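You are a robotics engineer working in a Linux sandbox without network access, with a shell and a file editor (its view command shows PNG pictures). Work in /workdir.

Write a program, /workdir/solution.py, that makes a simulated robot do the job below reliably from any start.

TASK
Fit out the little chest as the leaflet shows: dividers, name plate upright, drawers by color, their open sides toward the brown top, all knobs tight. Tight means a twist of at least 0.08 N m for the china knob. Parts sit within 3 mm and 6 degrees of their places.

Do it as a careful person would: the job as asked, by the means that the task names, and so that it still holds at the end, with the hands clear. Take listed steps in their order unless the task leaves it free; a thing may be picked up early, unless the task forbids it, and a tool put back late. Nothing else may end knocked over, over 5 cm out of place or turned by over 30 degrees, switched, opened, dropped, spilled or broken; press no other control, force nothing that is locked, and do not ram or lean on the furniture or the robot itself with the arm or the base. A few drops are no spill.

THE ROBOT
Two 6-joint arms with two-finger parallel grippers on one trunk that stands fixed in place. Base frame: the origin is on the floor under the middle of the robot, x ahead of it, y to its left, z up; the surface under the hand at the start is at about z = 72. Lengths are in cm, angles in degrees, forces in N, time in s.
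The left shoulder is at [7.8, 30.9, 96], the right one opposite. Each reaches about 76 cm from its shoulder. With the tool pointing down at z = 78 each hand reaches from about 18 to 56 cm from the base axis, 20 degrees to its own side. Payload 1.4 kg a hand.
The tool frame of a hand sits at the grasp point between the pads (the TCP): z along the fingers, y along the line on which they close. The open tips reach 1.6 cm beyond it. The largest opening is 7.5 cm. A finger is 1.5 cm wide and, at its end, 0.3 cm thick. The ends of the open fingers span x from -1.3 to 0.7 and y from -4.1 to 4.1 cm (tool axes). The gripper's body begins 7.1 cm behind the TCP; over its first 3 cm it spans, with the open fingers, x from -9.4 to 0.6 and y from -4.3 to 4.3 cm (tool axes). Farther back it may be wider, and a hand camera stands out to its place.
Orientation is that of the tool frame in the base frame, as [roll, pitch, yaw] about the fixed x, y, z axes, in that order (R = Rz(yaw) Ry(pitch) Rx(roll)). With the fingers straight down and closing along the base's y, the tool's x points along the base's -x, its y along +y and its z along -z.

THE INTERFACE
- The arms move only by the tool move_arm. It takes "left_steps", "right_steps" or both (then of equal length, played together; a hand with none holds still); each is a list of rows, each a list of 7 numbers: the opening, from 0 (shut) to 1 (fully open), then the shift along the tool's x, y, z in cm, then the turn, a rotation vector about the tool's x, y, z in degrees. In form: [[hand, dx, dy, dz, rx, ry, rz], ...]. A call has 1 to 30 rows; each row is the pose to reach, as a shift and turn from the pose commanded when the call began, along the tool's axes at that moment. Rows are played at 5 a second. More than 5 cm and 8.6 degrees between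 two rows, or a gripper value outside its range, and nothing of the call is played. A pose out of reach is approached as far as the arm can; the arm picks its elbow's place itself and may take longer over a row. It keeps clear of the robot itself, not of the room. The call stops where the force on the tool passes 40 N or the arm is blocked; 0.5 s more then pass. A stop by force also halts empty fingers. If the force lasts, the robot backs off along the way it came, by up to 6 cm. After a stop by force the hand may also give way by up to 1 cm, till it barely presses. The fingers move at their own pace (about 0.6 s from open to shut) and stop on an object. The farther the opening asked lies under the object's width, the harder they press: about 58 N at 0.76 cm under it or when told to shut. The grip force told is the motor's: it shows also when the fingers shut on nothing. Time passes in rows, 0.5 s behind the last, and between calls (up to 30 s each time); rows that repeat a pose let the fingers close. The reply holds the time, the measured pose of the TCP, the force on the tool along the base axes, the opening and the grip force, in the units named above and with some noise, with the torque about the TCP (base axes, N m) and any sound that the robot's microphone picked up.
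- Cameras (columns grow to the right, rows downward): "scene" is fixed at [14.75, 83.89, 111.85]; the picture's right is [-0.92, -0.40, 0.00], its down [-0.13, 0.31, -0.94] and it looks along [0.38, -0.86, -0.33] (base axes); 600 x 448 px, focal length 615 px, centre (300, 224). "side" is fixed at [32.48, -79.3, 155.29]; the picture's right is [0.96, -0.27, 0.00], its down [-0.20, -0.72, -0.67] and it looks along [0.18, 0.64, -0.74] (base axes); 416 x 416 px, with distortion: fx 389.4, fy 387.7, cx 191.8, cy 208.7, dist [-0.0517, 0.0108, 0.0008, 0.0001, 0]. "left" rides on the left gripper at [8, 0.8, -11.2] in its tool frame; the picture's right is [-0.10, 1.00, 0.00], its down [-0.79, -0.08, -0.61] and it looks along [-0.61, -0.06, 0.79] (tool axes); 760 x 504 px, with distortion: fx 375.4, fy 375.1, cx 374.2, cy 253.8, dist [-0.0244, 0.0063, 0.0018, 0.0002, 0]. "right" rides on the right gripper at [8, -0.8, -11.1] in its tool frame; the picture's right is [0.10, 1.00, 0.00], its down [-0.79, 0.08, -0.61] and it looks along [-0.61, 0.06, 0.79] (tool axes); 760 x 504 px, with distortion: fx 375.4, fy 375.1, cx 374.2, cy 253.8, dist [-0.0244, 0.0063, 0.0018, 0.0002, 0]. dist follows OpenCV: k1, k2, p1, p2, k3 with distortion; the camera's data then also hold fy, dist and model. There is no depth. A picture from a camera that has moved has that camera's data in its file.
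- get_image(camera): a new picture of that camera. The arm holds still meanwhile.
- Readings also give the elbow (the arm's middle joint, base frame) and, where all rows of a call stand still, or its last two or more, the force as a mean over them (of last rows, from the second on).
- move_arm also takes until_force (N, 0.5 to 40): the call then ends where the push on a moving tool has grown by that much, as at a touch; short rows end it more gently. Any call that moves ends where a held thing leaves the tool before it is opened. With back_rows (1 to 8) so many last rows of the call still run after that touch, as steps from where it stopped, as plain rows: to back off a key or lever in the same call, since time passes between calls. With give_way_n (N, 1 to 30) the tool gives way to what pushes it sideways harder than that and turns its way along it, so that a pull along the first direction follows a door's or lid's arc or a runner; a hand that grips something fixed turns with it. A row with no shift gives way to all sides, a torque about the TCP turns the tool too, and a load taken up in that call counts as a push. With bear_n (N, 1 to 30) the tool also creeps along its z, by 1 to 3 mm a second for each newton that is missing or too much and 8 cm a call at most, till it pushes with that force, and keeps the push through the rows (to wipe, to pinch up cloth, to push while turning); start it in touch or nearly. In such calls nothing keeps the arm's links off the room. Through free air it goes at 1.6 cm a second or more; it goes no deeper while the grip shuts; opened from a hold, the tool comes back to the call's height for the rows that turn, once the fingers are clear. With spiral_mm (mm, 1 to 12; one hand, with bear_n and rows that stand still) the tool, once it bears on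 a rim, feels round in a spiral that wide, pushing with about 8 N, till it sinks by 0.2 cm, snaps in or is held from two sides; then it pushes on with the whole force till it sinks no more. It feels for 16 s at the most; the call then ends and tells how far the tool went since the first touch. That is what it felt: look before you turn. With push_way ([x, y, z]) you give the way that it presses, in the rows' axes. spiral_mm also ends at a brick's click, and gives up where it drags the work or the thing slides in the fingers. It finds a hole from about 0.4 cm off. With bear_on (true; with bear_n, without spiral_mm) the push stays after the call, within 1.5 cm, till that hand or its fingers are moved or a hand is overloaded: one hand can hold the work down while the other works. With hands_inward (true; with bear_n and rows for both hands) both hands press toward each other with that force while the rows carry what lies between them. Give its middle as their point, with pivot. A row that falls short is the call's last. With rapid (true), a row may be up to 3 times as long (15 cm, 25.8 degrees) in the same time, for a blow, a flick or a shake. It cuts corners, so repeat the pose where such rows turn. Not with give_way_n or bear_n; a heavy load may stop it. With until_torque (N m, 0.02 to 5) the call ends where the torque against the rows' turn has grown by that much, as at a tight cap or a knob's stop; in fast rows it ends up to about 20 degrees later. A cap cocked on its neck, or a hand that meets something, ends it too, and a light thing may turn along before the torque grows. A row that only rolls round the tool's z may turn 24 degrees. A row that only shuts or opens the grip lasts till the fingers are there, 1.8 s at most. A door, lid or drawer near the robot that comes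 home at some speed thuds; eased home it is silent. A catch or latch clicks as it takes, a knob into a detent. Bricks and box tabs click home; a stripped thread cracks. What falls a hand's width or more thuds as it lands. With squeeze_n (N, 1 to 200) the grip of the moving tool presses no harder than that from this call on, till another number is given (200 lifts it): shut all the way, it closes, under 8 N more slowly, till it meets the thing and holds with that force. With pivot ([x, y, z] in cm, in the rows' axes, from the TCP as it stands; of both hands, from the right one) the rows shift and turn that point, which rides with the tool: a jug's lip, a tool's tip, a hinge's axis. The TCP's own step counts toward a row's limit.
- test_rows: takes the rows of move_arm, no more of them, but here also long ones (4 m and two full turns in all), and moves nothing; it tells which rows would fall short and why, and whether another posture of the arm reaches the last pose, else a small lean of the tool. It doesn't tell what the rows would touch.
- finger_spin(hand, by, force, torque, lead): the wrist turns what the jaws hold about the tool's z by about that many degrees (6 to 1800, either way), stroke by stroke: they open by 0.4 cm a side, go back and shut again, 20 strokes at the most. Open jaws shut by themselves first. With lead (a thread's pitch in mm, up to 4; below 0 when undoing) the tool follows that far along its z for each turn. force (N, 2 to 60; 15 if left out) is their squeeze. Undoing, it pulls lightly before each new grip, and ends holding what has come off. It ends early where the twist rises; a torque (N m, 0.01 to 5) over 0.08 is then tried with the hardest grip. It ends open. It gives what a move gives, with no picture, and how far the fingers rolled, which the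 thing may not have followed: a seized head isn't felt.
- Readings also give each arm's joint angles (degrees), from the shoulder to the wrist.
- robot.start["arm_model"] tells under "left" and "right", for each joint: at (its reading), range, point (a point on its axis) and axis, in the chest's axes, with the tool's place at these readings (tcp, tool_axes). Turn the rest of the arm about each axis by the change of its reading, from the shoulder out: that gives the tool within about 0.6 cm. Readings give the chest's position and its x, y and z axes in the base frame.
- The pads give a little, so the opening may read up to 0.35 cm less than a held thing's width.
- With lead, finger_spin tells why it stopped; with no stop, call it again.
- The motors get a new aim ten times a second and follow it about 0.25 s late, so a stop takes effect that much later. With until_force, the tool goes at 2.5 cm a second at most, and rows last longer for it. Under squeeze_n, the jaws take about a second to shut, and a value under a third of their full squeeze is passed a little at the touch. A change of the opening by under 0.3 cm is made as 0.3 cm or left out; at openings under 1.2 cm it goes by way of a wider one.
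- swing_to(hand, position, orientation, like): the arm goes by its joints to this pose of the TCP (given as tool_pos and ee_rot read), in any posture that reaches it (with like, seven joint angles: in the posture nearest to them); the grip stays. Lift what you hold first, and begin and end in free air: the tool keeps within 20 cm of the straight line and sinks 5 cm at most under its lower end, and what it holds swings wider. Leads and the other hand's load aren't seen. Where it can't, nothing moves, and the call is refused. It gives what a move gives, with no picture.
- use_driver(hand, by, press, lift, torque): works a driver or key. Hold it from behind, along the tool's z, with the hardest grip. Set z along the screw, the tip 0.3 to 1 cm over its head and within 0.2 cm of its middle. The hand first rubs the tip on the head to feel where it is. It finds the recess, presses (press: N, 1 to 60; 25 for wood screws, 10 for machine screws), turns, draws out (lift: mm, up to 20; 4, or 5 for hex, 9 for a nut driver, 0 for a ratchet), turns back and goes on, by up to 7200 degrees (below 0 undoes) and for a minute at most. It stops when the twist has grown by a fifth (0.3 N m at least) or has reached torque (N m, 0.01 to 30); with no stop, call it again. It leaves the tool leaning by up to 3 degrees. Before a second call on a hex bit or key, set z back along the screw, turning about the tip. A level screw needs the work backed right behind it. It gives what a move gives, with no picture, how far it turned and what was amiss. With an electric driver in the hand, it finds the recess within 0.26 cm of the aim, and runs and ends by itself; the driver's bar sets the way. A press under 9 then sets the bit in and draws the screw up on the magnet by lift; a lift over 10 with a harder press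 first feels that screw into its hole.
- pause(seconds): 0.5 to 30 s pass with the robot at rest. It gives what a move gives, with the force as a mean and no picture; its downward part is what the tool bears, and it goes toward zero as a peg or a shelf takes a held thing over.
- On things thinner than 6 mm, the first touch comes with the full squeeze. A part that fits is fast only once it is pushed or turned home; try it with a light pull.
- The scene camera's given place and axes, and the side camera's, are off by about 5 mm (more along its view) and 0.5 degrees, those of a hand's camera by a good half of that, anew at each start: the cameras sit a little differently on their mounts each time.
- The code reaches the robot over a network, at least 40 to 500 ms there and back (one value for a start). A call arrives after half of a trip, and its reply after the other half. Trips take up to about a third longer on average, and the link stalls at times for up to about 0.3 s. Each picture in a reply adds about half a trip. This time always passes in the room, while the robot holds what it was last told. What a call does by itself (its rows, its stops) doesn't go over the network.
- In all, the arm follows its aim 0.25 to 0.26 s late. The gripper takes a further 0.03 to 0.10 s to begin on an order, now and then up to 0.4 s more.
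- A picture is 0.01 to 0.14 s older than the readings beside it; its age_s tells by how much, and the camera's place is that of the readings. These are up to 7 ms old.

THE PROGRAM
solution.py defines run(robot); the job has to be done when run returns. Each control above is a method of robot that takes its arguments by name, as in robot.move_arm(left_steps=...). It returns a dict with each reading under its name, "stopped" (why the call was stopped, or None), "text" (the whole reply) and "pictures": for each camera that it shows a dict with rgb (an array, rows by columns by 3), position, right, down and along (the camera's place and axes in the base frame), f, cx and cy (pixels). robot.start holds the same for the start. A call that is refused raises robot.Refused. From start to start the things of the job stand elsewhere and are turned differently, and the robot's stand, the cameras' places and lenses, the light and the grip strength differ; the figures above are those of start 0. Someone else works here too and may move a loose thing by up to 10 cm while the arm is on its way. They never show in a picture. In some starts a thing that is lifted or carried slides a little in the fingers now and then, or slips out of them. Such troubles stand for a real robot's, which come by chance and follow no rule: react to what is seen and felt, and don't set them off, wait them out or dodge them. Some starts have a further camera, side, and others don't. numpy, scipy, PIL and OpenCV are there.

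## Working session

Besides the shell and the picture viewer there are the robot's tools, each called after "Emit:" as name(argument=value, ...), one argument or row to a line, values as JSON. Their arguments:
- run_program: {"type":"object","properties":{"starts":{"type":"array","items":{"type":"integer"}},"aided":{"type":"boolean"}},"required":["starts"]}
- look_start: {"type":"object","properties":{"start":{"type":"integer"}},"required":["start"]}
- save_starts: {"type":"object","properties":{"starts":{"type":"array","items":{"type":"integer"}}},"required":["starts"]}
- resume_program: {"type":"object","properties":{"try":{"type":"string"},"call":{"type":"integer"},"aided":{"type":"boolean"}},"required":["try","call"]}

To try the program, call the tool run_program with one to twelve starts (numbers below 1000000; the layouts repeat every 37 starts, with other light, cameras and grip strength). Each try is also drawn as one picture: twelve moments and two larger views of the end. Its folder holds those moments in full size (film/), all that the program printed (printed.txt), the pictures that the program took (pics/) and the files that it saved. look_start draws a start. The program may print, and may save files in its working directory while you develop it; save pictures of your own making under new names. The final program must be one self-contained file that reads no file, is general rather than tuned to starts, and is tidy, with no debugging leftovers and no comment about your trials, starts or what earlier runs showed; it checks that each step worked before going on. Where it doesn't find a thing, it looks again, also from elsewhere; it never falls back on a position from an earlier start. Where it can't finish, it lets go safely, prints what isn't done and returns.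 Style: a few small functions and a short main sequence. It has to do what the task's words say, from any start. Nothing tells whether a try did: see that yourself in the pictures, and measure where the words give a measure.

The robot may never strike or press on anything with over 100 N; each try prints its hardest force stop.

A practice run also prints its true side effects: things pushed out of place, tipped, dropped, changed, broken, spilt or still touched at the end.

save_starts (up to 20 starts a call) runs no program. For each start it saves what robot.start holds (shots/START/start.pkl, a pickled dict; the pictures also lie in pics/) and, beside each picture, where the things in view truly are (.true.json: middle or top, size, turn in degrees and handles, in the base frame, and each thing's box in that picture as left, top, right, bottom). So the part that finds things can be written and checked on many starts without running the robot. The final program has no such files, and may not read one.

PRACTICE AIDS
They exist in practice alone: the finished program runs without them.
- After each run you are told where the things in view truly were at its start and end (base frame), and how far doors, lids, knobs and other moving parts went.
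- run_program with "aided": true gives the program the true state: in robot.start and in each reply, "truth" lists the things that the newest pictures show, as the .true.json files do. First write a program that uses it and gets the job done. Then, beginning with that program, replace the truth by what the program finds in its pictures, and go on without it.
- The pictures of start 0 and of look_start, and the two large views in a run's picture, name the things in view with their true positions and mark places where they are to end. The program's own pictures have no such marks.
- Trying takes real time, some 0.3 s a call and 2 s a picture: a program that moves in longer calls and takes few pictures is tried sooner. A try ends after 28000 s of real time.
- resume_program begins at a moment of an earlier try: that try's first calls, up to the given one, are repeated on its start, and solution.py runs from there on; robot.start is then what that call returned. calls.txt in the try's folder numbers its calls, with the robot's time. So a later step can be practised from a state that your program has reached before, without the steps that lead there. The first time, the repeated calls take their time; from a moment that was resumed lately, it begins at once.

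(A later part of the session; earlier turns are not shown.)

```bash
cd /workdir && cat src/00_head.py src/10_geometry.py src/20_vision.py src/30_arm.py
```

```text
"""Fits out the little color chest: dividers, name plate, drawers and knobs.

Lengths are in cm and angles in radians; a pose is a 4 x 4 matrix in the base frame.
"""
import contextlib
import copy
import itertools
from dataclasses import dataclass
from functools import cache

import cv2
import numpy as np
from scipy.optimize import least_squares
from scipy.spatial import ConvexHull
from scipy.spatial.transform import Rotation

DEG = np.pi / 180
TABLE = 72.0
BOARD = 72.9


class Trouble(Exception):
    """A step didn't work."""


# ---------------------------------------------------------------- poses

def shift(x=0.0, y=0.0, z=0.0):
    """Pure translations; the arguments may be arrays."""
    xyz = np.stack(np.broadcast_arrays(x, y, z), -1)
    poses = np.tile(np.eye(4), xyz.shape[:-1] + (1, 1))
    poses[..., :3, 3] = xyz
    return poses


def turn(axis, angle):
    """Pure turns about the x, y or z axis; the angle may be an array."""
    angle = np.asarray(angle, float)
    i, j = {"x": (1, 2), "y": (2, 0), "z": (0, 1)}[axis]
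    poses = np.tile(np.eye(4), angle.shape + (1, 1))
    poses[..., i, i] = poses[..., j, j] = np.cos(angle)
    poses[..., j, i] = np.sin(angle)
    poses[..., i, j] = -np.sin(angle)
    return poses


def from_twist(twist):
    """Poses from a shift and a rotation vector."""
    twist = np.asarray(twist, float)
    poses = shift(*twist[..., :3].T)
    poses[..., :3, :3] = Rotation.from_rotvec(twist[..., 3:]).as_matrix()
    return poses


def to_twist(poses):
    return np.concatenate([poses[..., :3, 3], Rotation.from_matrix(poses[..., :3, :3]).as_rotvec()], -1)


def invert(poses):
    return np.linalg.inv(poses)


def carry(poses, points):
    """Points given in the poses' axes, in the parent's axes."""
    return points @ np.swapaxes(poses[..., :3, :3], -1, -2) + poses[..., None, :3, 3]


def place(poses, point):
    return poses[..., :3, :3] @ np.asarray(point, float) + poses[..., :3, 3]


def norm(vectors):
    return np.linalg.norm(vectors, axis=-1)


def unit(vectors):
    return vectors / (norm(vectors)[..., None] + 1e-12)


def yaw_of(pose):
    return np.arctan2(pose[..., 1, 0], pose[..., 0, 0])


def lean_of(pose):
    return np.arccos(np.clip(pose[..., 2, 2], -1, 1))


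def standing(x, y, z, yaw):
    return shift(x, y, z) @ turn("z", yaw)


def pointing_down(x, y, z, yaw=0.0, pitch=0.0):
    """A tool pose; with a positive pitch the fingers point ahead."""
    return standing(x, y, z, yaw) @ turn("y", np.pi - np.asarray(pitch))


def blend(start, end, parts):
    """Poses that lie the given parts of the way from start to end."""
    return start @ from_twist(np.outer(parts, to_twist(invert(start) @ end)))


def grid(*axes):
    """All combinations of the values, as one flat array for each axis."""
    return [values.ravel() for values in np.meshgrid(*axes, indexing="ij")]


def outside(bounds, points):
    """How far outside a box the points lie."""
    beyond = np.maximum(bounds[0] - points, points - bounds[1])
    return norm(np.maximum(beyond, 0)) + np.minimum(beyond.max(-1), 0)


def penalty(room, least, enough):
    """A cost that is 0 with enough room, 4 with the least that will do, and infinite below that."""
    return np.where(room < least, np.inf, 4 * (np.maximum(enough - room, 0) / (enough - least)) ** 2)


# ---------------------------------------------------------------- the arm's build

SHOULDER = 2.0
LINKS = np.array([26.38, 25.24, 7.37])
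WRIST_TO_TCP = shift(4.4, 0, 16.64)
JOINT_LOW = np.array([-140, -80, 10, -74, -88, -118]) * DEG
JOINT_HIGH = np.array([140, 110, 160, 101, 88, 118]) * DEG
JOINT_FRICTION = np.array([0.3, 1.2, 0.8, 0.5, 0.6, 0.5]) * DEG


def arm_base(side):
    return shift(6, 30 * side, 96)


def forward(joints, side):
    """Tool poses for joint angles: base, shoulder, elbow, wrist pitch, wrist yaw and roll."""
    slopes = np.cumsum(joints[..., 1:4], -1)
    wrist = shift(SHOULDER + np.sin(slopes) @ LINKS, 0, np.cos(slopes) @ LINKS)
    hand = turn("y", slopes[..., 2]) @ turn("x", joints[..., 4]) @ turn("z", joints[..., 5])
    return arm_base(side) @ turn("z", joints[..., 0]) @ wrist @ hand @ WRIST_TO_TCP


def backward(poses, side):
    """Joint angles for tool poses. Out of reach, the elbow's angle is negative."""
    wrist = invert(arm_base(side)) @ poses @ invert(WRIST_TO_TCP)
    base = np.arctan2(wrist[..., 1, 3], wrist[..., 0, 3])
    wrist = turn("z", -base) @ wrist
    slope = np.pi - np.arctan2(wrist[..., 0, 2], -wrist[..., 2, 2])
    out = wrist[..., 0, 3] - SHOULDER - LINKS[2] * np.sin(slope)
    up = wrist[..., 2, 3] - LINKS[2] * np.cos(slope)
    bend = (out ** 2 + up ** 2 - LINKS[0] ** 2 - LINKS[1] ** 2) / (2 * LINKS[0] * LINKS[1])
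    elbow = np.where(bend > 1, 1 - bend, np.arccos(np.clip(bend, -1, 1)))
    shoulder = np.arctan2(out, up) - np.arctan2(LINKS[1] * np.sin(elbow), LINKS[0] + LINKS[1] * np.cos(elbow))
    side_turn = -np.arcsin(np.clip(wrist[..., 1, 2], -1, 1))
    roll = np.arctan2(wrist[..., 1, 0], wrist[..., 1, 1])
    return np.stack([base, shoulder, elbow, slope - shoulder - elbow, side_turn, roll], -1)


def joint_room(joints):
    """How far the nearest joint is from its end."""
    return np.minimum(joints - JOINT_LOW, JOINT_HIGH - joints).min(-1)


def joint_levers(joints):
    """The lever of the hand's weight at the shoulder, the elbow and the wrist."""
    slopes = np.cumsum(joints[..., 1:4], -1)
    reaches = np.sin(slopes) * (LINKS + [0, 0, 3])
    return np.cumsum(reaches[..., ::-1], -1)[..., ::-1]


# ---------------------------------------------------------------- pictures and edge fitting

NO_BOXES = np.zeros((0, 2, 3))
COLOR_AXES = np.float32([[1 / 3, 1, 0.5], [1 / 3, -1, 0.5], [1 / 3, 0, -1]])
PAINT_SPREAD = np.float32([0.25, 0.06, 0.08])
FINGER_OUTSIDE = np.array([[0.61, 0.295, 1.45], [0.61, 0.75, -1.1], [0.61, 1.21, -2.2], [0.61, 2.134, -4.4]])
FINGER_INSIDE = np.array([[0.3, 0.01, 1.65], [-0.514, 0.01, 1.6], [-1.144, 0.0, 0.9], [-1.929, 0.01, 0.0],
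                          [-3.113, 0.095, -1.3], [-4.366, 0.178, -2.7]])
FINGER_TIP = np.array([[0.61, 0.05, 1.56], [0.61, 0.16, 1.56]])


def on_finger(points, side, gap):
    return (np.asarray(points) + [0, gap / 2, 0]) * [1, side, 1]


class Shape:
    """Points along a thing's edges with the pieces of edge they stand for, and boxes that fill it, in its own axes."""

    def __init__(self, lines, boxes=NO_BOXES, step=0.25):
        points, tangents = [], []
        for line in lines:
            for a, b in itertools.pairwise(np.array(line, float)):
                count = max(1, round(norm(b - a) / step))
                points.append(a + np.outer((np.arange(count) + 0.5) / count, b - a))
                tangents.append(np.tile((b - a) / count, (count, 1)))
        self.points, self.tangents = np.vstack(points), np.vstack(tangents)
        self.boxes = np.sort(np.array(boxes, float), axis=1)
        low, high = self.points.min(0), self.points.max(0)
        self.middle, self.radius = (low + high) / 2, norm(high - low) / 2

    @property
    def bounds(self):
        return np.array([self.boxes[:, 0].min(0), self.boxes[:, 1].max(0)])

    @property
    def corners(self):
        return np.c_[*grid(*self.bounds.T)]

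    def edges(self, eye):
        """The edge points that the thing itself doesn't hide from the eye, and their pieces of edge."""
        seen = ~behind(self.points, eye, self.boxes)
        return self.points[seen], self.tangents[seen]


def behind(points, eye, boxes):
    """Which points one of the boxes hides from the eye."""
    enter, leave = 0.0, 1.0
    for axis in range(3):
        ray = eye[axis] - points[:, axis] + 1e-9
        first = (boxes[:, :1, axis] + 0.01 - points[:, axis]) / ray
        second = (boxes[:, 1:, axis] - 0.01 - points[:, axis]) / ray
        enter, leave = np.maximum(enter, np.minimum(first, second)), np.minimum(leave, np.maximum(first, second))
    return (leave > enter).any(0)


def uncovered(points, eye, covers):
    """Which points lie behind none of the covers, which are pairs of a pose and boxes."""
    seen = np.ones(len(points), bool)
    for pose, boxes in covers:
        local = carry(invert(pose), np.vstack([points, eye]))
        seen &= ~behind(local[:-1], local[-1], boxes)
    return seen


def finger_shape(gap, step=0.15):
    lines = [on_finger(line, side, gap) for side in (-1, 1) for line in (FINGER_OUTSIDE, FINGER_INSIDE, FINGER_TIP)]
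    return Shape(lines, step=step)


class View:
    """A picture without distortion, the camera's pose, and the mask of what the gripper leaves free."""

    def __init__(self, picture, camera, white=0.0):
        self.focal = np.array([picture["f"], picture.get("fy", picture["f"])])
        self.centre = np.array([picture["cx"], picture["cy"]])
        lens = np.c_[np.r_[np.diag(self.focal), [[0, 0]]], [*self.centre, 1]]
        bend = np.array(picture.get("dist", np.zeros(5)), float)
        straight = cv2.undistort(np.ascontiguousarray(picture["rgb"]), lens, bend)
        self.rgb = cv2.GaussianBlur(straight.astype(np.float32), (0, 0), 0.6)
        self.free = cv2.erode((straight.max(2) > 0).astype(np.uint8), np.ones((7, 7)), borderValue=0)
        self.camera, self.white = camera, white
        self.maps = {}

    def mask_gripper(self, tool, gap):
        root = [[0.61, 2.7, -5.3], [0.61, 2.8, -7.5], [0.61, 0, -7.5], [-8.6, 0.3, -7.5]]
        finger = np.vstack([FINGER_TIP, FINGER_OUTSIDE, root, FINGER_INSIDE[::-1]])
        body = [[0.8, -7, -6.1], [0.8, 7, -6.1], [2, 7, -10.5], [2, -7, -10.5]]
        hidden = np.zeros_like(self.free)
        for outline in (on_finger(finger, -1, gap), on_finger(finger, 1, gap), np.array(body)):
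            cv2.fillPoly(hidden, [self.project(carry(tool, outline)).round().astype(np.int32)], 1)
        self.free[cv2.dilate(hidden, np.ones((7, 7))) > 0] = 0

    @property
    def eye(self):
        return self.camera[:3, 3]

    def tones(self, rgb):
        """Brightness, redness and yellowness on a log scale, as against the table's."""
        return np.log(rgb + 8) @ COLOR_AXES - np.float32(self.white)

    def tones_at(self, points):
        return self.tones(self.sample(self.rgb, self.project(points)))

    def likeness(self, paint):
        """How much more each pixel is like the paint than like the table, from 0 to 1."""
        tones = self.tones(self.rgb)
        like, like_table = (np.exp(-0.5 * np.square(one / PAINT_SPREAD).sum(2)) for one in (tones - np.float32(paint), tones))
        return np.maximum(like - like_table, 0) * self.free

    def project(self, points):
        local = (points - self.eye) @ self.camera[:3, :3]
        return local[..., :2] / np.maximum(local[..., 2:], 0.5) * self.focal + self.centre

    def on_level(self, pixels, height):
        """The points at a height that the pixels show."""
        flat = (pixels - self.centre) / self.focal
        rays = np.concatenate([flat, np.ones_like(flat[..., :1])], -1) @ self.camera[:3, :3].T
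        return self.eye + rays * (height - self.eye[2]) / np.minimum(rays[..., 2:], -1e-3)

    def sample(self, image, pixels):
        """The image's values at an array of pixels; zero outside the picture."""
        rows = np.asarray(pixels, np.float32).reshape(-1, 2)
        padded = np.resize(rows, (len(rows) // 1024 + 1, 1024, 2))
        values = cv2.remap(image, padded, None, cv2.INTER_LINEAR)
        return values.reshape(-1, *image.shape[2:])[:len(rows)].reshape(pixels.shape[:-1] + image.shape[2:])

    def shows(self, points, covers=()):
        return (self.sample(self.free, self.project(points)) > 0) & uncovered(points, self.eye, covers)

    def find_edges(self, points, tangents, reach):
        """Across each point: the normal, the pixel of the likeliest edge within reach, how clear that edge is,
        and the point's share of the outline."""
        pixels = self.project(points)
        pieces = self.project(points + tangents) - pixels
        along = unit(pieces)
        normals = along[:, ::-1] * [-1, 1]
        offsets = np.arange(-reach - 1, reach + 1.1, 0.5)
        across = pixels[:, None] + normals[:, None] * offsets[:, None]
        profile = sum(self.sample(self.rgb, across + step * along[:, None]) for step in (-1, 0, 1)) / 3
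        slope = norm(profile[:, 2:] - profile[:, :-2])
        before, here, after = slope[:, :-2], slope[:, 1:-1], slope[:, 2:]
        peaks = (here > before) & (here >= after) & (here > 3) & (self.sample(self.free, across[:, 2:-2]) > 0)
        places = offsets[2:-2] + 0.25 * peaks * (before - after) / np.where(peaks, before - 2 * here + after, -1)
        merit = peaks * np.minimum(here, 25) * np.exp(-0.5 * (places / (0.6 * reach)) ** 2)
        best = np.arange(len(points)), merit.argmax(1)
        clear = peaks[best] * np.minimum(here[best] / 14, 1)
        return normals, pixels + normals * places[best][:, None], clear, np.minimum(norm(pieces) / 4, 2)

    def edge_maps(self, shrink):
        """Of the shrunk picture, for each of 8 directions: how well an edge that runs this way shows nearby."""
        if shrink not in self.maps:
            small, free = (cv2.resize(image, None, fx=1 / shrink, fy=1 / shrink, interpolation=cv2.INTER_AREA)
                           for image in (np.sqrt(self.rgb + 10), self.free.astype(np.float32)))
            slope = cv2.Sobel(small, -1, 1, 0) + 1j * cv2.Sobel(small, -1, 0, 1)
            doubled = (slope ** 2).sum(2)
            size = np.sqrt(abs(doubled))
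            strength = np.minimum(size / 4, 1) * size / (cv2.dilate(size, np.ones((3, 3))) + 0.01) * (free > 0.99)
            maps = []
            for way in range(8):
                match = np.maximum(-np.cos(np.angle(doubled) - way * np.pi / 4), 0) ** 4
                near = cv2.GaussianBlur(cv2.dilate((strength * match).astype(np.float32), np.ones((3, 3))), (0, 0), 1.0)
                maps.append(np.pad((near - 0.6 * cv2.blur(near, (21, 21)) - 0.1) * free, 1))
            self.maps[shrink] = np.array(maps)
        return self.maps[shrink]


def scan(shape, pose, view, radius, covers=()):
    """Slides a shape over the view, by a radius in cm at most. Gives its best score and the pose that has it."""
    middle = place(pose, shape.middle)
    scale = view.focal[0] / max((middle - view.eye) @ view.camera[:3, 2], 5)
    shrink = int(np.clip(shape.radius * scale / 28 + 0.5, 1, 6))
    maps = view.edge_maps(shrink)
    points, tangents = shape.edges(place(invert(pose), view.eye))
    seen = uncovered(carry(pose, points), view.eye, covers)
    points, tangents = carry(pose, points[seen]), tangents[seen] @ pose[:3, :3].T
    pixels = view.project(points)
    along = view.project(points + tangents) - pixels
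    ways = np.round(np.arctan2(along[:, 1], along[:, 0]) * 8 / np.pi).astype(int) % 8
    reach = int(radius * scale / shrink / 2) + 1
    steps = 2 * np.arange(-reach, reach + 1)
    columns, rows = np.round((pixels.T + 0.5) / shrink + 0.5).astype(int)[:, :, None] + steps
    looked_up = maps[ways[:, None, None], rows.clip(0, maps.shape[1] - 1)[:, :, None],
                     columns.clip(0, maps.shape[2] - 1)[:, None]]
    scores = np.tensordot(norm(along), looked_up, 1) / (norm(along).sum() + 1)
    row, column = np.unravel_index(scores.argmax(), scores.shape)
    moved = view.on_level(view.project(middle) + shrink * steps[[column, row]], middle[2])
    return scores.max(), shift(*moved - middle) @ pose


@dataclass
class Fit:
    pose: np.ndarray
    quality: float
    count: float
    strain: float = 0.0

    @property
    def evidence(self):
        return (self.quality - 0.4) * self.count - self.strain


def match_edges(shape, frame, inner, view, reach, covers):
    """The shape's visible edge points in the frame's axes, and the edges that the view has near them."""
    pose = frame @ inner
    points, tangents = shape.edges(place(invert(pose), view.eye))
    seen = view.shows(carry(pose, points), covers)
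    found = view.find_edges(carry(pose, points[seen]), tangents[seen] @ pose[:3, :3].T, reach)
    return view, carry(inner, points[seen]), *found


def edge_errors(frame, view, points, normals, targets):
    """How far the edges lie from the projected points, and how that changes with a twist of the frame."""
    to_camera = invert(view.camera) @ frame
    local = carry(to_camera, points)
    pull = normals * view.focal / local[:, 2:]
    pull = np.c_[pull, -(pull * local[:, :2]).sum(1) / local[:, 2]] @ to_camera[:3, :3]
    return ((targets - view.project(carry(frame, points))) * normals).sum(1), np.c_[pull, np.cross(points, pull)]


def fit_shape(shape, pose, view, spread, reaches=(8, 5, 3, 2), covers=(), anchor=None, axes=None):
    """Moves a shape onto the edges in a view. The spread tells how far it may lie from the anchor,
    along and about the given axes. Both are the first pose unless they are given."""
    anchor = pose if anchor is None else anchor
    axes = anchor if axes is None else axes
    inner = invert(axes) @ anchor
    frame = pose @ invert(inner)
    stiffness = np.diag(1 / np.square(spread))
    for reach in reaches:
        *match, clear, shares = match_edges(shape, frame, inner, view, reach, covers)
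        if shares.sum() < 6:
            return Fit(pose, 0.0, 0)
        for _ in range(2):
            errors, slopes = edge_errors(frame, *match)
            weighted = slopes.T * clear * shares / (1 + (4 * errors / reach) ** 2)
            back = stiffness @ to_twist(invert(frame) @ axes)
            frame = frame @ from_twist(np.linalg.solve(weighted @ slopes + stiffness, weighted @ errors + back))
    strain = np.square(to_twist(invert(axes) @ frame) / spread).sum() / 2
    return Fit(frame @ inner, np.average(clear * (abs(errors) < 1), weights=shares), shares.sum(), strain)


def best_fit(shape, poses, view, spread, tries=20, **options):
    """The best fit from the poses, and from chance poses near the best one while that isn't clear."""
    options.setdefault("anchor", poses[0])
    best = max((fit_shape(shape, pose, view, spread, **options) for pose in poses), key=lambda fit: fit.evidence)
    chance = np.random.default_rng(0)
    for _ in range(tries):
        if best.quality > 0.92:
            break
        centre = shift(*place(best.pose, shape.middle))
        steps = chance.normal(size=7)
        sight = centre[:3, 3] - view.eye
        twist = np.r_[norm(sight) * 0.007 * steps[:3] + sight * 0.03 * steps[3], np.median(spread[3:]) * steps[4:] / 2]
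        fit = fit_shape(shape, centre @ from_twist(twist) @ invert(centre) @ best.pose, view, spread, **options)
        best = max(best, fit, key=lambda fit: fit.evidence)
    return best


def table_color(views):
    """The commonest color in the views."""
    colors = np.vstack([view.tones(view.rgb[::4, ::4][view.free[::4, ::4] > 0]) + view.white for view in views])
    common = np.median(colors, 0)
    for _ in range(6):
        common = colors[norm((colors - common) / PAINT_SPREAD) < 1].mean(0)
    return common


def loose(cm, degrees):
    """A spread that is the same along all axes."""
    return np.array([cm] * 3 + [degrees * DEG] * 3)


# ---------------------------------------------------------------- an arm

FULL_GAP = 7.5
USUAL_ERRORS = np.r_[np.array([0, 0, -0.5, 0.5, 0, 0, 0.017, 0.031, 0.065]) * DEG, 0.3, 0, 0, 0, -1 * DEG]
ERROR_SPREAD = np.r_[np.array([0.6, 1.2, 1.3, 3.5, 1.5, 3, 0.02, 0.02, 0.03]) * DEG, 1.4, 0.6, 0.6, [0.5 * DEG] * 2]
WOBBLE = np.outer([(-1) ** (row // 2) * (2.2 - 0.22 * (row // 2)) for row in range(18)],
                  JOINT_FRICTION * [1, 1, -1, 1, 1, 1])


def true_joints(joints, errors):
    """The joints' true angles, given their readings and the arm's errors."""
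    bent = joints + errors[:6]
    bent[..., 1:4] += joint_levers(joints) * errors[6:9]
    return bent


def stand_error(side, errors):
    return arm_base(side) @ from_twist([*errors[9:], 0]) @ invert(arm_base(side))


def true_pose(joints, side, errors):
    return stand_error(side, errors) @ forward(true_joints(joints, errors), side)


def read_pose(reply, name):
    pose = shift(*reply[name + "_tool_pos"])
    pose[:3, :3] = Rotation.from_euler("xyz", reply[name + "_ee_rot"], degrees=True).as_matrix()
    return pose


def read_camera(picture):
    pose = shift(*picture["position"])
    pose[:3, :3] = Rotation.from_matrix(np.c_[picture["right"], picture["down"], picture["along"]]).as_matrix()
    return pose


class Arm:
    """One arm with its camera. All poses are true ones: the readings are corrected by `errors`, which
    holds the joints' offsets, their sag, and the shift and lean of the arm's base."""

    def __init__(self, robot, name):
        self.robot, self.name = robot, name
        self.side = 1 if name == "left" else -1
        self.errors = USUAL_ERRORS
        self.opening = 1.0
        self.white = 0.0
        self.take_reply(robot.start)
        self.aim = self.joints
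        self.read_mount = invert(read_pose(robot.start, name)) @ read_camera(robot.start["pictures"][name])
        self.mount = self.read_mount

    def take_reply(self, reply):
        self.reply = reply
        self.joints = backward(read_pose(reply, self.name), self.side)
        self.gap = reply[self.name + "_finger_gap"]

    @property
    def tool(self):
        return true_pose(self.joints, self.side, self.errors)

    def solve(self, poses):
        """The readings at which the tool truly has these poses."""
        wanted = backward(invert(stand_error(self.side, self.errors)) @ poses, self.side)
        joints = wanted - self.errors[:6]
        return joints + wanted - true_joints(joints, self.errors)

    def room(self, poses):
        """How far the poses are from the joints' ends and from a stretched elbow."""
        return np.minimum(joint_room(self.solve(poses)), (backward(poses, self.side)[..., 2] - JOINT_LOW[2]) / 2)

    def rows(self, path):
        steps = to_twist(invert(forward(self.aim, self.side)) @ forward(path, self.side))
        return np.c_[np.full(len(path), self.opening), steps[:, :3], steps[:, 3:] / DEG].tolist()

    def send(self, path, **options):
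        """Plays joint angles in one call, a row each, and tells why it was stopped, if it was."""
        self.take_reply(self.robot.move_arm(**{self.name + "_steps": self.rows(path)}, **options))
        lost = norm((forward(path[-1], self.side) - forward(self.joints, self.side))[:3, 3]) > 4
        stopped = self.reply["stopped"] or ("the arm fell short" if lost else None)
        self.aim = self.joints if stopped else path[-1]
        return stopped

    def play(self, path, **options):
        for part in np.array_split(path, len(path) // 23 + 1):
            stopped = self.send(part, **options)
            if stopped:
                raise Trouble(stopped)

    def reset_aim(self):
        """Rows count from the pose commanded last. This commands a known one."""
        pose = forward(self.joints, self.side)
        angles = Rotation.from_matrix(pose[:3, :3]).as_euler("xyz", degrees=True).tolist()
        with contextlib.suppress(self.robot.Refused):
            reply = self.robot.swing_to(hand=self.name, position=pose[:3, 3].tolist(), orientation=angles,
                                        like=self.reply[self.name + "_joint angles"])
            self.aim = self.joints
            self.take_reply(reply)

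    def spaced(self, path, step):
        """Rows from the aim through the path, at most a step in cm and 7 degrees apart."""
        path = np.vstack([self.aim, path])
        poses = forward(path, self.side)
        moves = to_twist(invert(poses[:-1]) @ poses[1:])
        way = np.r_[0, np.cumsum(np.maximum(norm(moves[:, :3]) / step, norm(moves[:, 3:]) / (7 * DEG)) + 1e-6)]
        marks = np.linspace(0, way[-1], int(way[-1]) + 2)[1:]
        return np.stack([np.interp(marks, way, column) for column in path.T], -1)

    def line(self, pose, step=2.0, wobble=False):
        """Moves straight to a pose. A dying wobble at the end shakes the joints free of their friction."""
        path = self.solve(blend(true_pose(self.aim, self.side, self.errors), pose, np.linspace(0, 1, 13)[1:]))
        if wobble:
            self.play(np.vstack([self.spaced(path, step), path[-1] + WOBBLE, path[-1]]))
            self.aim = (self.aim + self.joints) / 2
        else:
            self.play(self.spaced(path, step))

    def shake(self, poses):
        """Passes the poses with a tremble that keeps the joints from sticking."""
        rows = np.arange(len(poses))[:, None]
        waves = np.clip(1.5 * np.sin(2 * np.pi * rows / [4, 6, 6, 6, 5, 4.5] + 0.4), -1, 1) * [1, 1, -1, 1, 1, 1]
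        path = self.solve(poses) + 1.3 * JOINT_FRICTION * waves * np.minimum(rows[::-1] / 4, 1)
        self.play(np.vstack([self.spaced(path[:1], 3.0), path[1:]]))

    def swing(self, pose):
        """Goes by the joints to a pose, no lower on the way than at the lower end and clear of the arm's base."""
        path = self.aim + np.outer(np.linspace(0, 1, 21), self.solve(pose) - self.aim)
        poses = forward(path, self.side)
        sunk = np.maximum(poses[[0, -1], 2, 3].min() - poses[:, 2, 3], 0)
        out = norm((place(poses, (10, 0, -12)) - arm_base(self.side)[:3, 3])[:, :2])
        near = np.maximum(min(12, out[0], out[-1]) - out, 0)
        moved = backward(shift(near * np.cos(path[:, 0]), near * np.sin(path[:, 0]), sunk) @ poses, self.side)
        self.play(self.spaced(np.where((joint_room(moved) > 0)[:, None], moved, path)[1:], 4.0))

    def set_gap(self, gap, rows=3, **options):
        self.opening = min(gap / FULL_GAP, 1.0)
        self.play(np.tile(self.aim, (rows, 1)), **options)

    def look(self, masked=True):
        picture = self.robot.get_image(camera=self.name)["pictures"][self.name]
        self.joints = backward(read_camera(picture) @ invert(self.read_mount), self.side)
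        view = View(picture, self.tool @ self.mount, self.white)
        view.arm, view.joints = self, self.joints
        if masked:
            view.mask_gripper(self.tool, self.gap)
        return view
```

```bash
cd /workdir && cat src/40_shapes.py src/45_parts.py src/50_calibrate.py src/55_bench.py
```

```text
# ---------------------------------------------------------------- the things' shapes

RIM = 5.2
FLOOR = 0.6
CELL_X, CELL_Y = 5.9, 5.1


def rectangle(x0, x1, y0, y1, z):
    return [(x0, y0, z), (x1, y0, z), (x1, y1, z), (x0, y1, z), (x0, y0, z)]


def circle(x, y, z, radius, corners=12):
    radius /= np.cos(np.pi / corners)
    return [(x + radius * np.cos(a), y + radius * np.sin(a), z) for a in np.linspace(0, 2 * np.pi, corners + 1)]


def chest_shape():
    """The chest lies on its back; the origin is under the middle of its cavity, y points to the brown top."""
    lines = [rectangle(-9.8, 9.8, -6.05, 8.25, RIM), rectangle(-10.4, 10.4, 8.3, 9.15, 5.8)]
    boxes = [[(-9.8, -7.65, 0), (9.8, 8.25, FLOOR)], [(-10.4, 8.3, 0), (10.4, 9.15, 5.8)],
             [(-9.8, -6.05, 0), (9.8, -5.15, RIM)], [(-9.8, 5.15, 0), (9.8, 8.25, RIM)]]
    for side in (-1, 1):
        boxes.append([(side * 8.9, -6.05, 0), (side * 9.8, 8.25, RIM)])
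        lines += [[(side * 9.8, -6.05, 0), (side * 9.8, -6.05, RIM)], [(side * 10.4, 9.15, 0), (side * 10.4, 9.15, 5.8)]]
        for a, b in ((-4.85, -0.31), (0.31, 4.85)):
            boxes.append([(side * 8.6, a, 0), (side * 9.8, b, RIM)])
            lines += [[(side * 8.6, a, z), (side * 8.6, b, z)] for z in (FLOOR, RIM)]
        for a, b in ((-8.6, -3.26), (-2.64, 2.64), (3.26, 8.6)):
            boxes.append([(a, side * 4.85, 0), (b, side * 5.85, RIM)])
            lines += [[(a, side * 4.85, z), (b, side * 4.85, z)] for z in (FLOOR, RIM)]
        grooves = [(side * 8.6, y) for y in (-0.31, 0.31)] + [(x, side * 4.85) for x in (-3.26, -2.64, 2.64, 3.26)]
        lines += [[(x, y, FLOOR), (x, y, RIM)] for x, y in grooves]
    return Shape(lines, boxes, step=0.3)


def divider_shape(half, notches, notches_up):
    """A divider stands on its origin's level and runs along x. The short edges across it count manifold,
    as they alone place it when it is seen edge-on."""
    edge, other = (4.4, 0) if notches_up else (0, 4.4)
    outline = [(-half, other), (-half, edge)]
    for x in notches:
        outline += [(x - 0.31, edge), (x - 0.31, 2.2), (x + 0.31, 2.2), (x + 0.31, edge)]
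    outline += [(half, edge), (half, other), (-half, other)]
    lines = [[(x, y, z) for x, z in outline] for y in (-0.25, 0.25)]
    lines += 5 * [[(x, -0.2, z), (x, 0.2, z)] for x, z in outline[:-1]]
    ends = np.array([x for x, z in outline if z == edge]).reshape(-1, 2)
    boxes = [[(-half, -0.25, 2.2), (half, 0.25, other)]] + [[(a, -0.25, edge), (b, 0.25, other)] for a, b in ends]
    return Shape(lines, boxes, step=0.2)


def plate_shape():
    """The plate's origin is under its middle, y points to the top of its word."""
    lines = [line for z in (0.02, 1.0) for side in (-1, 1)
             for line in ([(-2.5, side, z), (2.5, side, z)], [(2.7 * side, -0.8, z), (2.7 * side, 0.8, z)])]
    lines += [circle(x, 0, 1, 0.29, 8) for x in (-2.1, 2.1)]
    return Shape(lines, [[(-2.7, -1, 0), (2.7, 1, 1)]], step=0.15)


def drawer_shape(whole):
    """A drawer, or its front alone. It stands on its origin's level with its front up, y points to its open side."""
    lines = [line for z in (4.29, 5.17) for side in (-1, 1) for line in (
        [(-2.6, 2.42 * side, z), (2.6, 2.42 * side, z)], [(2.82 * side, -2.2, z), (2.82 * side, 2.2, z)])]
    if whole:
        lines += [rectangle(-2.56, 2.56, -2.2, 2.2, 0)]
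        lines += [[(x, y, 0), (x, y, 4.25)] for x in (-2.56, 2.56) for y in (-2.2, 2.2)]
    boxes = [[(-2.82, -2.42, 4.29), (2.82, 2.42, 5.17)], [(-2.56, -2.2, 0), (2.56, 2.2, 4.3)],
             [(-0.3, -0.3, 5), (0.3, 0.3, 6.2)]]
    return Shape(lines, boxes)


class KnobShape(Shape):
    """A knob stands on its origin. It is a turned body, so its outline depends on the eye."""
    RADII = np.array([0, 0.3, 0.8, 0.62, 0.62, 1.0, 1.15, 1.13, 0.8, 0])
    HEIGHTS = np.array([0, 0, 0, 0.5, 0.95, 1.15, 1.45, 1.93, 2.3, 2.4])

    def __init__(self):
        super().__init__([[(0, 0, 0), (0, 0, 2.8)]], [[(-1, -1, 1), (1, 1, 2.4)], [(-0.7, -0.7, 0), (0.7, 0.7, 1)]])
        way = np.arange(32) * np.pi / 16
        outward = np.c_[np.cos(way), np.sin(way), 0 * way]
        self.rings = self.RADII[:, None, None] * outward + self.HEIGHTS[:, None, None] * [0, 0, 1]
        self.points = self.rings[:, ::4].reshape(-1, 3)
        self.around = np.cross([0, 0, np.pi / 16], self.rings)
        self.upward = np.diff(self.rings, axis=0) / 2

    def edges(self, eye):
        facing = (np.cross(self.around[2], self.upward) * (eye - self.rings[1:])).sum(2) > 0
        on_ring = facing[:-1] != facing[1:]
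        on_ring[:2] |= facing[0]
        on_ring[6] |= unit(eye)[2] > 0.65
        on_ring[2:4] = False
        on_band = (facing != np.roll(facing, 1, axis=1)) & (self.RADII[1:] * self.RADII[:-1] > 0)[:, None]
        starts, pieces = self.rings[:-1][on_band], self.upward[on_band]
        points = np.vstack([self.rings[1:-1][on_ring], starts + 0.5 * pieces, starts + 1.5 * pieces])
        tangents = np.vstack([self.around[1:-1][on_ring], pieces, pieces])
        rises = (self.HEIGHTS[:, None] - points[:, 2]) / (eye[2] - points[:, 2] + 1e-9)
        crossings = points[:, :2] + rises[..., None] * (eye - points)[:, :2]
        hidden = ((rises > 1e-6) & (norm(crossings) < self.RADII[:, None] - 0.02)).any(0)
        return points[~hidden], tangents[~hidden]


def rail_shape(divider):
    """The rails on a board between which a divider stands at first."""
    half = divider.bounds[1, 0] - 1
    return Shape([rectangle(-half, half, -1.15, 1.15, 1.35)], [[(-half, -1.15, 0), (half, 1.15, 1.35)]])


def hidden_by(cover, shape):
    """The shape, with the cover standing round it."""
    both = copy.copy(shape)
    both.boxes = np.vstack([shape.boxes, cover.boxes])
    return both


CHEST = chest_shape()
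LONG_DIVIDER = divider_shape(8.85, (-2.95, 2.95), True)
SHORT_DIVIDER = divider_shape(5.1, (0,), False)
PLATE = plate_shape()
DRAWER = drawer_shape(True)
FRONT = drawer_shape(False)
KNOB = KnobShape()


# ---------------------------------------------------------------- the kinds of parts

@dataclass(eq=False)
class Grip:
    """The tool's pose in a part's axes, the width that it holds, and what it costs to carry and to fit a part so."""
    pose: np.ndarray
    width: float
    cost: float
    fitting_cost: float


@dataclass(eq=False)
class Kind:
    """What like parts share. Rests are the ways in which one may be found, stands those in which it may be set down,
    and twins the turns that change nothing for its use. The spot is where its paint shows."""
    name: str
    shape: Shape
    paint: tuple = ()
    spot: tuple = ()
    rests: list = ()
    stands: list = ()
    twins: list = (np.eye(4),)
    grips: list = ()
    count: int = 1
    rails: Shape = None

    @property
    def resting(self):
        """The shape as it shows on the table."""
        return hidden_by(self.rails, self.shape) if self.rails else self.shape


@dataclass(eq=False)
class Part:
    """A thing on the table. Once it is fitted, its seat is its pose in the chest's axes."""
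    kind: Kind
    pose: np.ndarray
    seat: np.ndarray = None

    @property
    def shape(self):
        return self.kind.resting if self.seat is None else self.kind.shape

    @property
    def middle(self):
        return place(self.pose, self.kind.shape.middle)


def tipped(axis, degrees, lift):
    return shift(z=lift) @ turn(axis, degrees * DEG)


def turned(poses, step, end=180):
    """The poses, each turned about the upright in steps of so many degrees."""
    return [turn("z", yaw * DEG) @ pose for pose in poses for yaw in range(0, end, step)]


def grips_at(point, width, yaws, slants, fitting=None):
    """Grips that have the middle of the pads at the point or, at some cost, just short of it. A slanted grip tilts
    about the line on which the fingers close. `fitting` has the costs of the slants with which a part can be fitted."""
    return [Grip(pointing_down(*point, yaw * DEG, slant * DEG) @ shift(0.3, 0, -0.8 - short), width,
                 min(abs(slant) / 30, 1) + 5 * short, np.inf if short else (fitting or {}).get(slant, np.inf))
            for yaw in yaws for slant in slants for short in (0, 0.35)]


def divider_kind(name, shape, count):
    fitting = {0: 0, 11: 0.7, 22: 2, -20: 3}
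    grips = grips_at((shape.bounds[0, 0] + 2.6, 0, 3.2), 0.5, [0], fitting, fitting)
    return Kind(name, shape, (-0.38, 0.18, 0.41), (0, 0, 3), turned([UPRIGHT], 5), turned([UPRIGHT], 20),
                turned([UPRIGHT], 180, 360), grips, count, rail_shape(shape))


def drawer_kind(color, paint):
    lying = [tipped("x", 87, 2.2), tipped("x", -87, 2.2), tipped("y", 87, 2.55), tipped("y", -87, 2.55)]
    rests = turned([UPRIGHT], 10) + turned([tipped("x", 16, 0), tipped("y", 16, 0)], 15, 360) + turned(lying[::2], 12, 360)
    slants, fitting = (0, 11, 22, -20, 45, -43, 70, -70, 90, -90, 110, -110), {0: 0, 11: 0.3, 22: 2}
    grips = grips_at((0, 0, 4.9), 4.9, (0, 180), slants, fitting) + grips_at((0, 0, 4.9), 5.7, (90, 270), slants, fitting)
    stands = turned([UPRIGHT], 30, 360) + turned(lying, 60, 360)
    return Kind(color + " drawer", DRAWER, paint, (0, 0, 5), rests, stands, grips=grips)


def plate_kind():
    rests = turned([UPRIGHT], 10) + turned([tipped("x", 18, 0), tipped("y", 14, 0)], 15, 360)
    slants = (0, 11, 25, -15)
    grips = grips_at((0, 0, 1), 2.0, (0, 180), slants) + grips_at((0, 0, 1), 5.4, (90, 270), slants, {0: 0, 11: 0.5})
    return Kind("name plate", PLATE, (-0.72, -0.02, -0.09), (0, 0, 1), rests, turned([UPRIGHT], 30, 360), grips=grips)


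def knob_kind():
    """With a slant of 11 degrees the wrist stays above the knob as the hand turns it."""
    rests = [UPRIGHT, tipped("x", 180, 2.4)] + turned([tipped("y", 74, 0.7)], 20, 360)
    stands = rests[:2] + turned([tipped("y", 74, 0.75), tipped("y", 100, 1.5)], 40, 360)
    grips = (grips_at((0, 0, 1.75), 2.3, [0], (11, -15, 30, -33, 42, 58, -58, 74, -74, 90, -90), {11: 0})
             + grips_at((0, 0, 1.25), 2.3, [0], (140, -138, 180)))
    return Kind("knob", KNOB, (0.33, -0.03, -0.03), (0, 0, 1.8), rests, stands, turned([UPRIGHT], 20, 360), grips, 6)


def chest_kind():
    walls = [((x, y, RIM - 1), (90, 270)) for x in (-9.2, 9.2) for y in (-2.5, 2.5)]
    walls += [((x, -5.45, RIM - 1), (0, 180)) for x in (-5.9, 0, 5.9)]
    return Kind("chest", CHEST, grips=[grip for point, yaws in walls for grip in grips_at(point, 1.2, yaws, (0, 15))])


UPRIGHT = np.eye(4)
DRAWER_PAINTS = {"red": (-0.72, 0.78, 0.41), "yellow": (-0.36, 0.2, 0.87), "green": (-0.26, -0.12, 0.1),
                 "pink": (0.0, 0.2, 0.07), "teal": (-0.6, -0.47, -0.36), "grey": (-0.62, -0.02, -0.12)}
DRAWERS = [drawer_kind(color, paint) for color, paint in DRAWER_PAINTS.items()]
LONG = divider_kind("long divider", LONG_DIVIDER, 1)
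SHORT = divider_kind("short divider", SHORT_DIVIDER, 2)
NAME_PLATE, KNOBS, FRAME = plate_kind(), knob_kind(), chest_kind()
KINDS = [*DRAWERS, LONG, SHORT, NAME_PLATE, KNOBS]


# ---------------------------------------------------------------- calibration

AHEAD = np.array([0, 15, 70, 95, 0, 0]) * DEG
SURVEY = [(22, 50, 97, 10, -12), (33, 50, 97, 10, -4), (46, 46, 96, 0, 10), (48, 22, 96, 0, 10),
          (36, 5, 97, -15, 2), (23, 18, 97, 0, -12), (34, 24, 97, 0, -5)]


def rest_pose(arm):
    return pointing_down(22, 48 * arm.side, 98)


def survey_poses(arm):
    return [pointing_down(x, y * arm.side, z, yaw * arm.side * DEG, pitch * DEG) for x, y, z, yaw, pitch in SURVEY]


def match_fingers(views, tool):
    """Fits the fingers' outlines in all views. Gives the worst quality and the tool's pose."""
    for reaches in ((8, 5, 3), (2,)):
        fits = []
        for view, fingers in views:
            fits.append(fit_shape(fingers, tool, view, [0.4, 0.4, 0.4, *[0.25 * DEG] * 3], reaches, anchor=np.eye(4)))
            tool = fits[-1].pose
    return min(fit.quality for fit in fits), tool


def fit_mount(arm, pose):
    """Finds where the camera truly sits, from the fingers' outlines at two gaps. Tells whether they were clear."""
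    arm.swing(pose)
    views = []
    for gap in (FULL_GAP, 3):
        arm.set_gap(gap)
        views.append((arm.look(masked=False), finger_shape(arm.gap)))
        views[-1][0].camera = arm.read_mount
    steps = np.linspace(-1, 1, 6)
    firsts = shift(*grid(steps, steps * 0.7, steps))
    quality, tool = max((match_fingers(views, first) for first in firsts), key=lambda found: found[0])
    arm.mount = invert(tool) @ arm.read_mount
    return quality > 0.8


def spot_chest(view, poses, radius, covers=()):
    """The best fit of the chest near any of the poses."""
    scans = sorted((scan(CHEST, pose, view, radius, covers) for pose in poses), key=lambda found: -found[0])
    firsts = [pose for _, pose in scans[:4]] + [scans[0][1] @ turn("z", np.pi)]
    return best_fit(CHEST, firsts, view, loose(3, 6), 30, reaches=(12, 8, 5, 3, 2), covers=covers)


def search_chest(views):
    """The chest's pose from the view that shows it best, or None."""
    x, y, yaw = grid([30, 42, 54], [-12, 0, 12, 24], np.arange(36) * 10 * DEG)
    fits = [spot_chest(view, standing(x, y, TABLE, yaw), 7) for view in views]
    best = max(fits, key=lambda fit: fit.evidence * (fit.quality > 0.75))
    return best.pose if best.quality > 0.75 else None


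def viewing_poses(arm, target, distance, yaws, pitches, tilts=(0,)):
    """Tool poses from which the camera sees the target clear of the fingers."""
    yaw, pitch, tilt = grid(yaws, pitches, tilts)
    sight = arm.mount[:3, 3] + distance * np.array([-np.sin(22 * DEG), 0, np.cos(22 * DEG)])
    return pointing_down(*target, yaw, pitch) @ turn("x", tilt) @ shift(*-sight)


def calibration_poses(arm, chest, count):
    """Views of the chest whose joint angles differ as much as they can, ordered by the wrist's roll."""
    middle = carry(chest, np.array([[0, 1.2, RIM]]))[0]
    poses = np.vstack([viewing_poses(arm, middle, distance, np.arange(-180, 180, 15) * DEG,
                                     np.array([-15, 0, 15, 30]) * DEG, np.array([-25, -12, 0, 12, 25]) * DEG)
                       for distance in (24, 32)])
    usable = (arm.room(poses) > 6 * DEG) & (poses[:, 2, 3] > 86) & (poses[:, 0, 3] > 24)
    usable &= (poses[:, 0, 3] < middle[0] + 3) & (poses[:, 1, 3] * arm.side > -18)
    poses = poses[usable & (arm.solve(poses)[:, 2] > 40 * DEG)]
    joints = arm.solve(poses) * [2, 2, 1, 2, 2, 1]
    chosen = [int(joints[:, 5].argmin())]
    while len(chosen) < count:
        chosen.append(int(norm(joints[:, None] - joints[chosen]).min(1).argmax()))
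    return poses[sorted(chosen, key=lambda index: joints[index, 5])]


def fit_errors(arms, sightings, chest):
    """Fits the arms' errors and the chest's place to sightings: (arm, joints, chest in the tool's axes).
    Gives the chest's pose."""
    def misfits(values):
        errors = dict(zip(arms, values[3:].reshape(len(arms), -1)))
        seen = np.array([true_pose(joints, arm.side, errors[arm]) @ local for arm, joints, local in sightings])
        return to_twist(invert(standing(*values[:2], TABLE, values[2])) @ seen) * [1, 1, 1, 15, 15, 15]

    def residuals(values):
        sizes = misfits(values) / 0.1
        sizes /= (1 + (sizes ** 2).sum(1, keepdims=True) / 25) ** 0.25
        errors = values[3:].reshape(len(arms), -1)
        ahead = [true_pose(AHEAD, arm.side, own) - forward(AHEAD, arm.side) for arm, own in zip(arms, errors)]
        return np.r_[sizes.ravel(), ((errors - USUAL_ERRORS) / ERROR_SPREAD).ravel(), np.ravel(ahead)[3::4] / 0.3]

    first = np.r_[chest[:2, 3], yaw_of(chest), np.concatenate([arm.errors for arm in arms])]
    values = least_squares(residuals, first, x_scale=np.r_[1, 1, 0.05, np.tile(ERROR_SPREAD, len(arms))]).x
    for arm, errors in zip(arms, values[3:].reshape(len(arms), -1)):
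        arm.errors = errors
    return standing(*values[:2], TABLE, values[2])


def survey(arm, poses):
    """Views from the poses, past the shut fingers."""
    arm.opening = 0.0
    views = []
    for pose in poses:
        arm.swing(pose)
        views.append(arm.look())
    return views


def calibrate(arms):
    """Fits the arms' errors to views of the chest. Gives the chest's pose and all views."""
    views, sightings = [], []
    for arm in arms:
        if not any(fit_mount(arm, pointing_down(x, y * arm.side, 91)) for x, y in ((38, 24), (44, 12), (32, 40))):
            print("The", arm.name, "camera's place is unsure.")
        views += survey(arm, survey_poses(arm))
        chest = search_chest(views[-4:])
        if chest is None:
            raise Trouble("the chest isn't in sight")
        for view in survey(arm, calibration_poses(arm, chest, 7)):
            fit = spot_chest(view, chest @ turn("z", np.arange(-12, 13, 4) * DEG), 8)
            views.append(view)
            if fit.quality > 0.75:
                sightings.append((arm, view.joints, arm.mount @ invert(view.camera) @ fit.pose))
        arm.swing(rest_pose(arm))
        arm.white = table_color([view for view in views if view.arm is arm])
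    chest = fit_errors(arms, sightings, chest)
    for view in views:
        view.camera = true_pose(view.joints, view.arm.side, view.arm.errors) @ view.arm.mount
        view.white = view.arm.white
    return chest, views


# ---------------------------------------------------------------- what stands on the table

BOARD_HALF = np.array([14, 11])


def off_board(board, points):
    """How far outside a board the points lie."""
    return (abs((points[..., :2] - board[:2, 3]) @ board[:2, :2]) - BOARD_HALF).max(-1)


class Bench:
    """The arms, and all that is known to be on the table."""

    def __init__(self, arms, chest, boards):
        self.arms, self.boards = arms, boards
        self.chest = Part(FRAME, chest)
        self.parts = [self.chest]
        self.hold = None
        self.chance = np.random.default_rng(0)
        corners = np.array(rectangle(-BOARD_HALF[0], BOARD_HALF[0], -BOARD_HALF[1], BOARD_HALF[1], 0))
        self.outline = ConvexHull(carry(np.array(boards), corners).reshape(-1, 3)[:, :2]).equations

    def known(self, kind):
        return [part for part in self.parts if part.kind is kind]

    def loose(self, kind):
        return [part for part in self.known(kind) if part.seat is None]

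    def fitted(self):
        return [part for part in self.parts if part.seat is not None]

    def move_chest(self, pose):
        self.chest.pose = pose
        for part in self.fitted():
            part.pose = pose @ part.seat

    def covers(self, *but):
        return [(part.pose, part.shape.boxes) for part in self.parts if part not in but]

    def off_boards(self, points):
        return np.min([off_board(board, points) for board in self.boards], 0)

    def level(self, points):
        return np.where(self.off_boards(points) < 0, BOARD, TABLE)

    def beyond(self, points):
        """How far the points lie outside the ground that the two boards span."""
        return (points[..., :2] @ self.outline[:, :2].T + self.outline[:, 2]).max(-1)

    def clearance(self, points, *but):
        """How far the points are from the things on the table, up to 3 cm."""
        room = np.full(points.shape[:-1], 3.0)
        for part in self.parts:
            if part not in but:
                near = outside(part.middle + np.outer([-1, 1], [part.shape.radius + 3] * 3), points) < 0
                local = carry(invert(part.pose), points[near])
                room[near] = np.minimum(room[near], outside(part.shape.bounds, local))
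        return room
```

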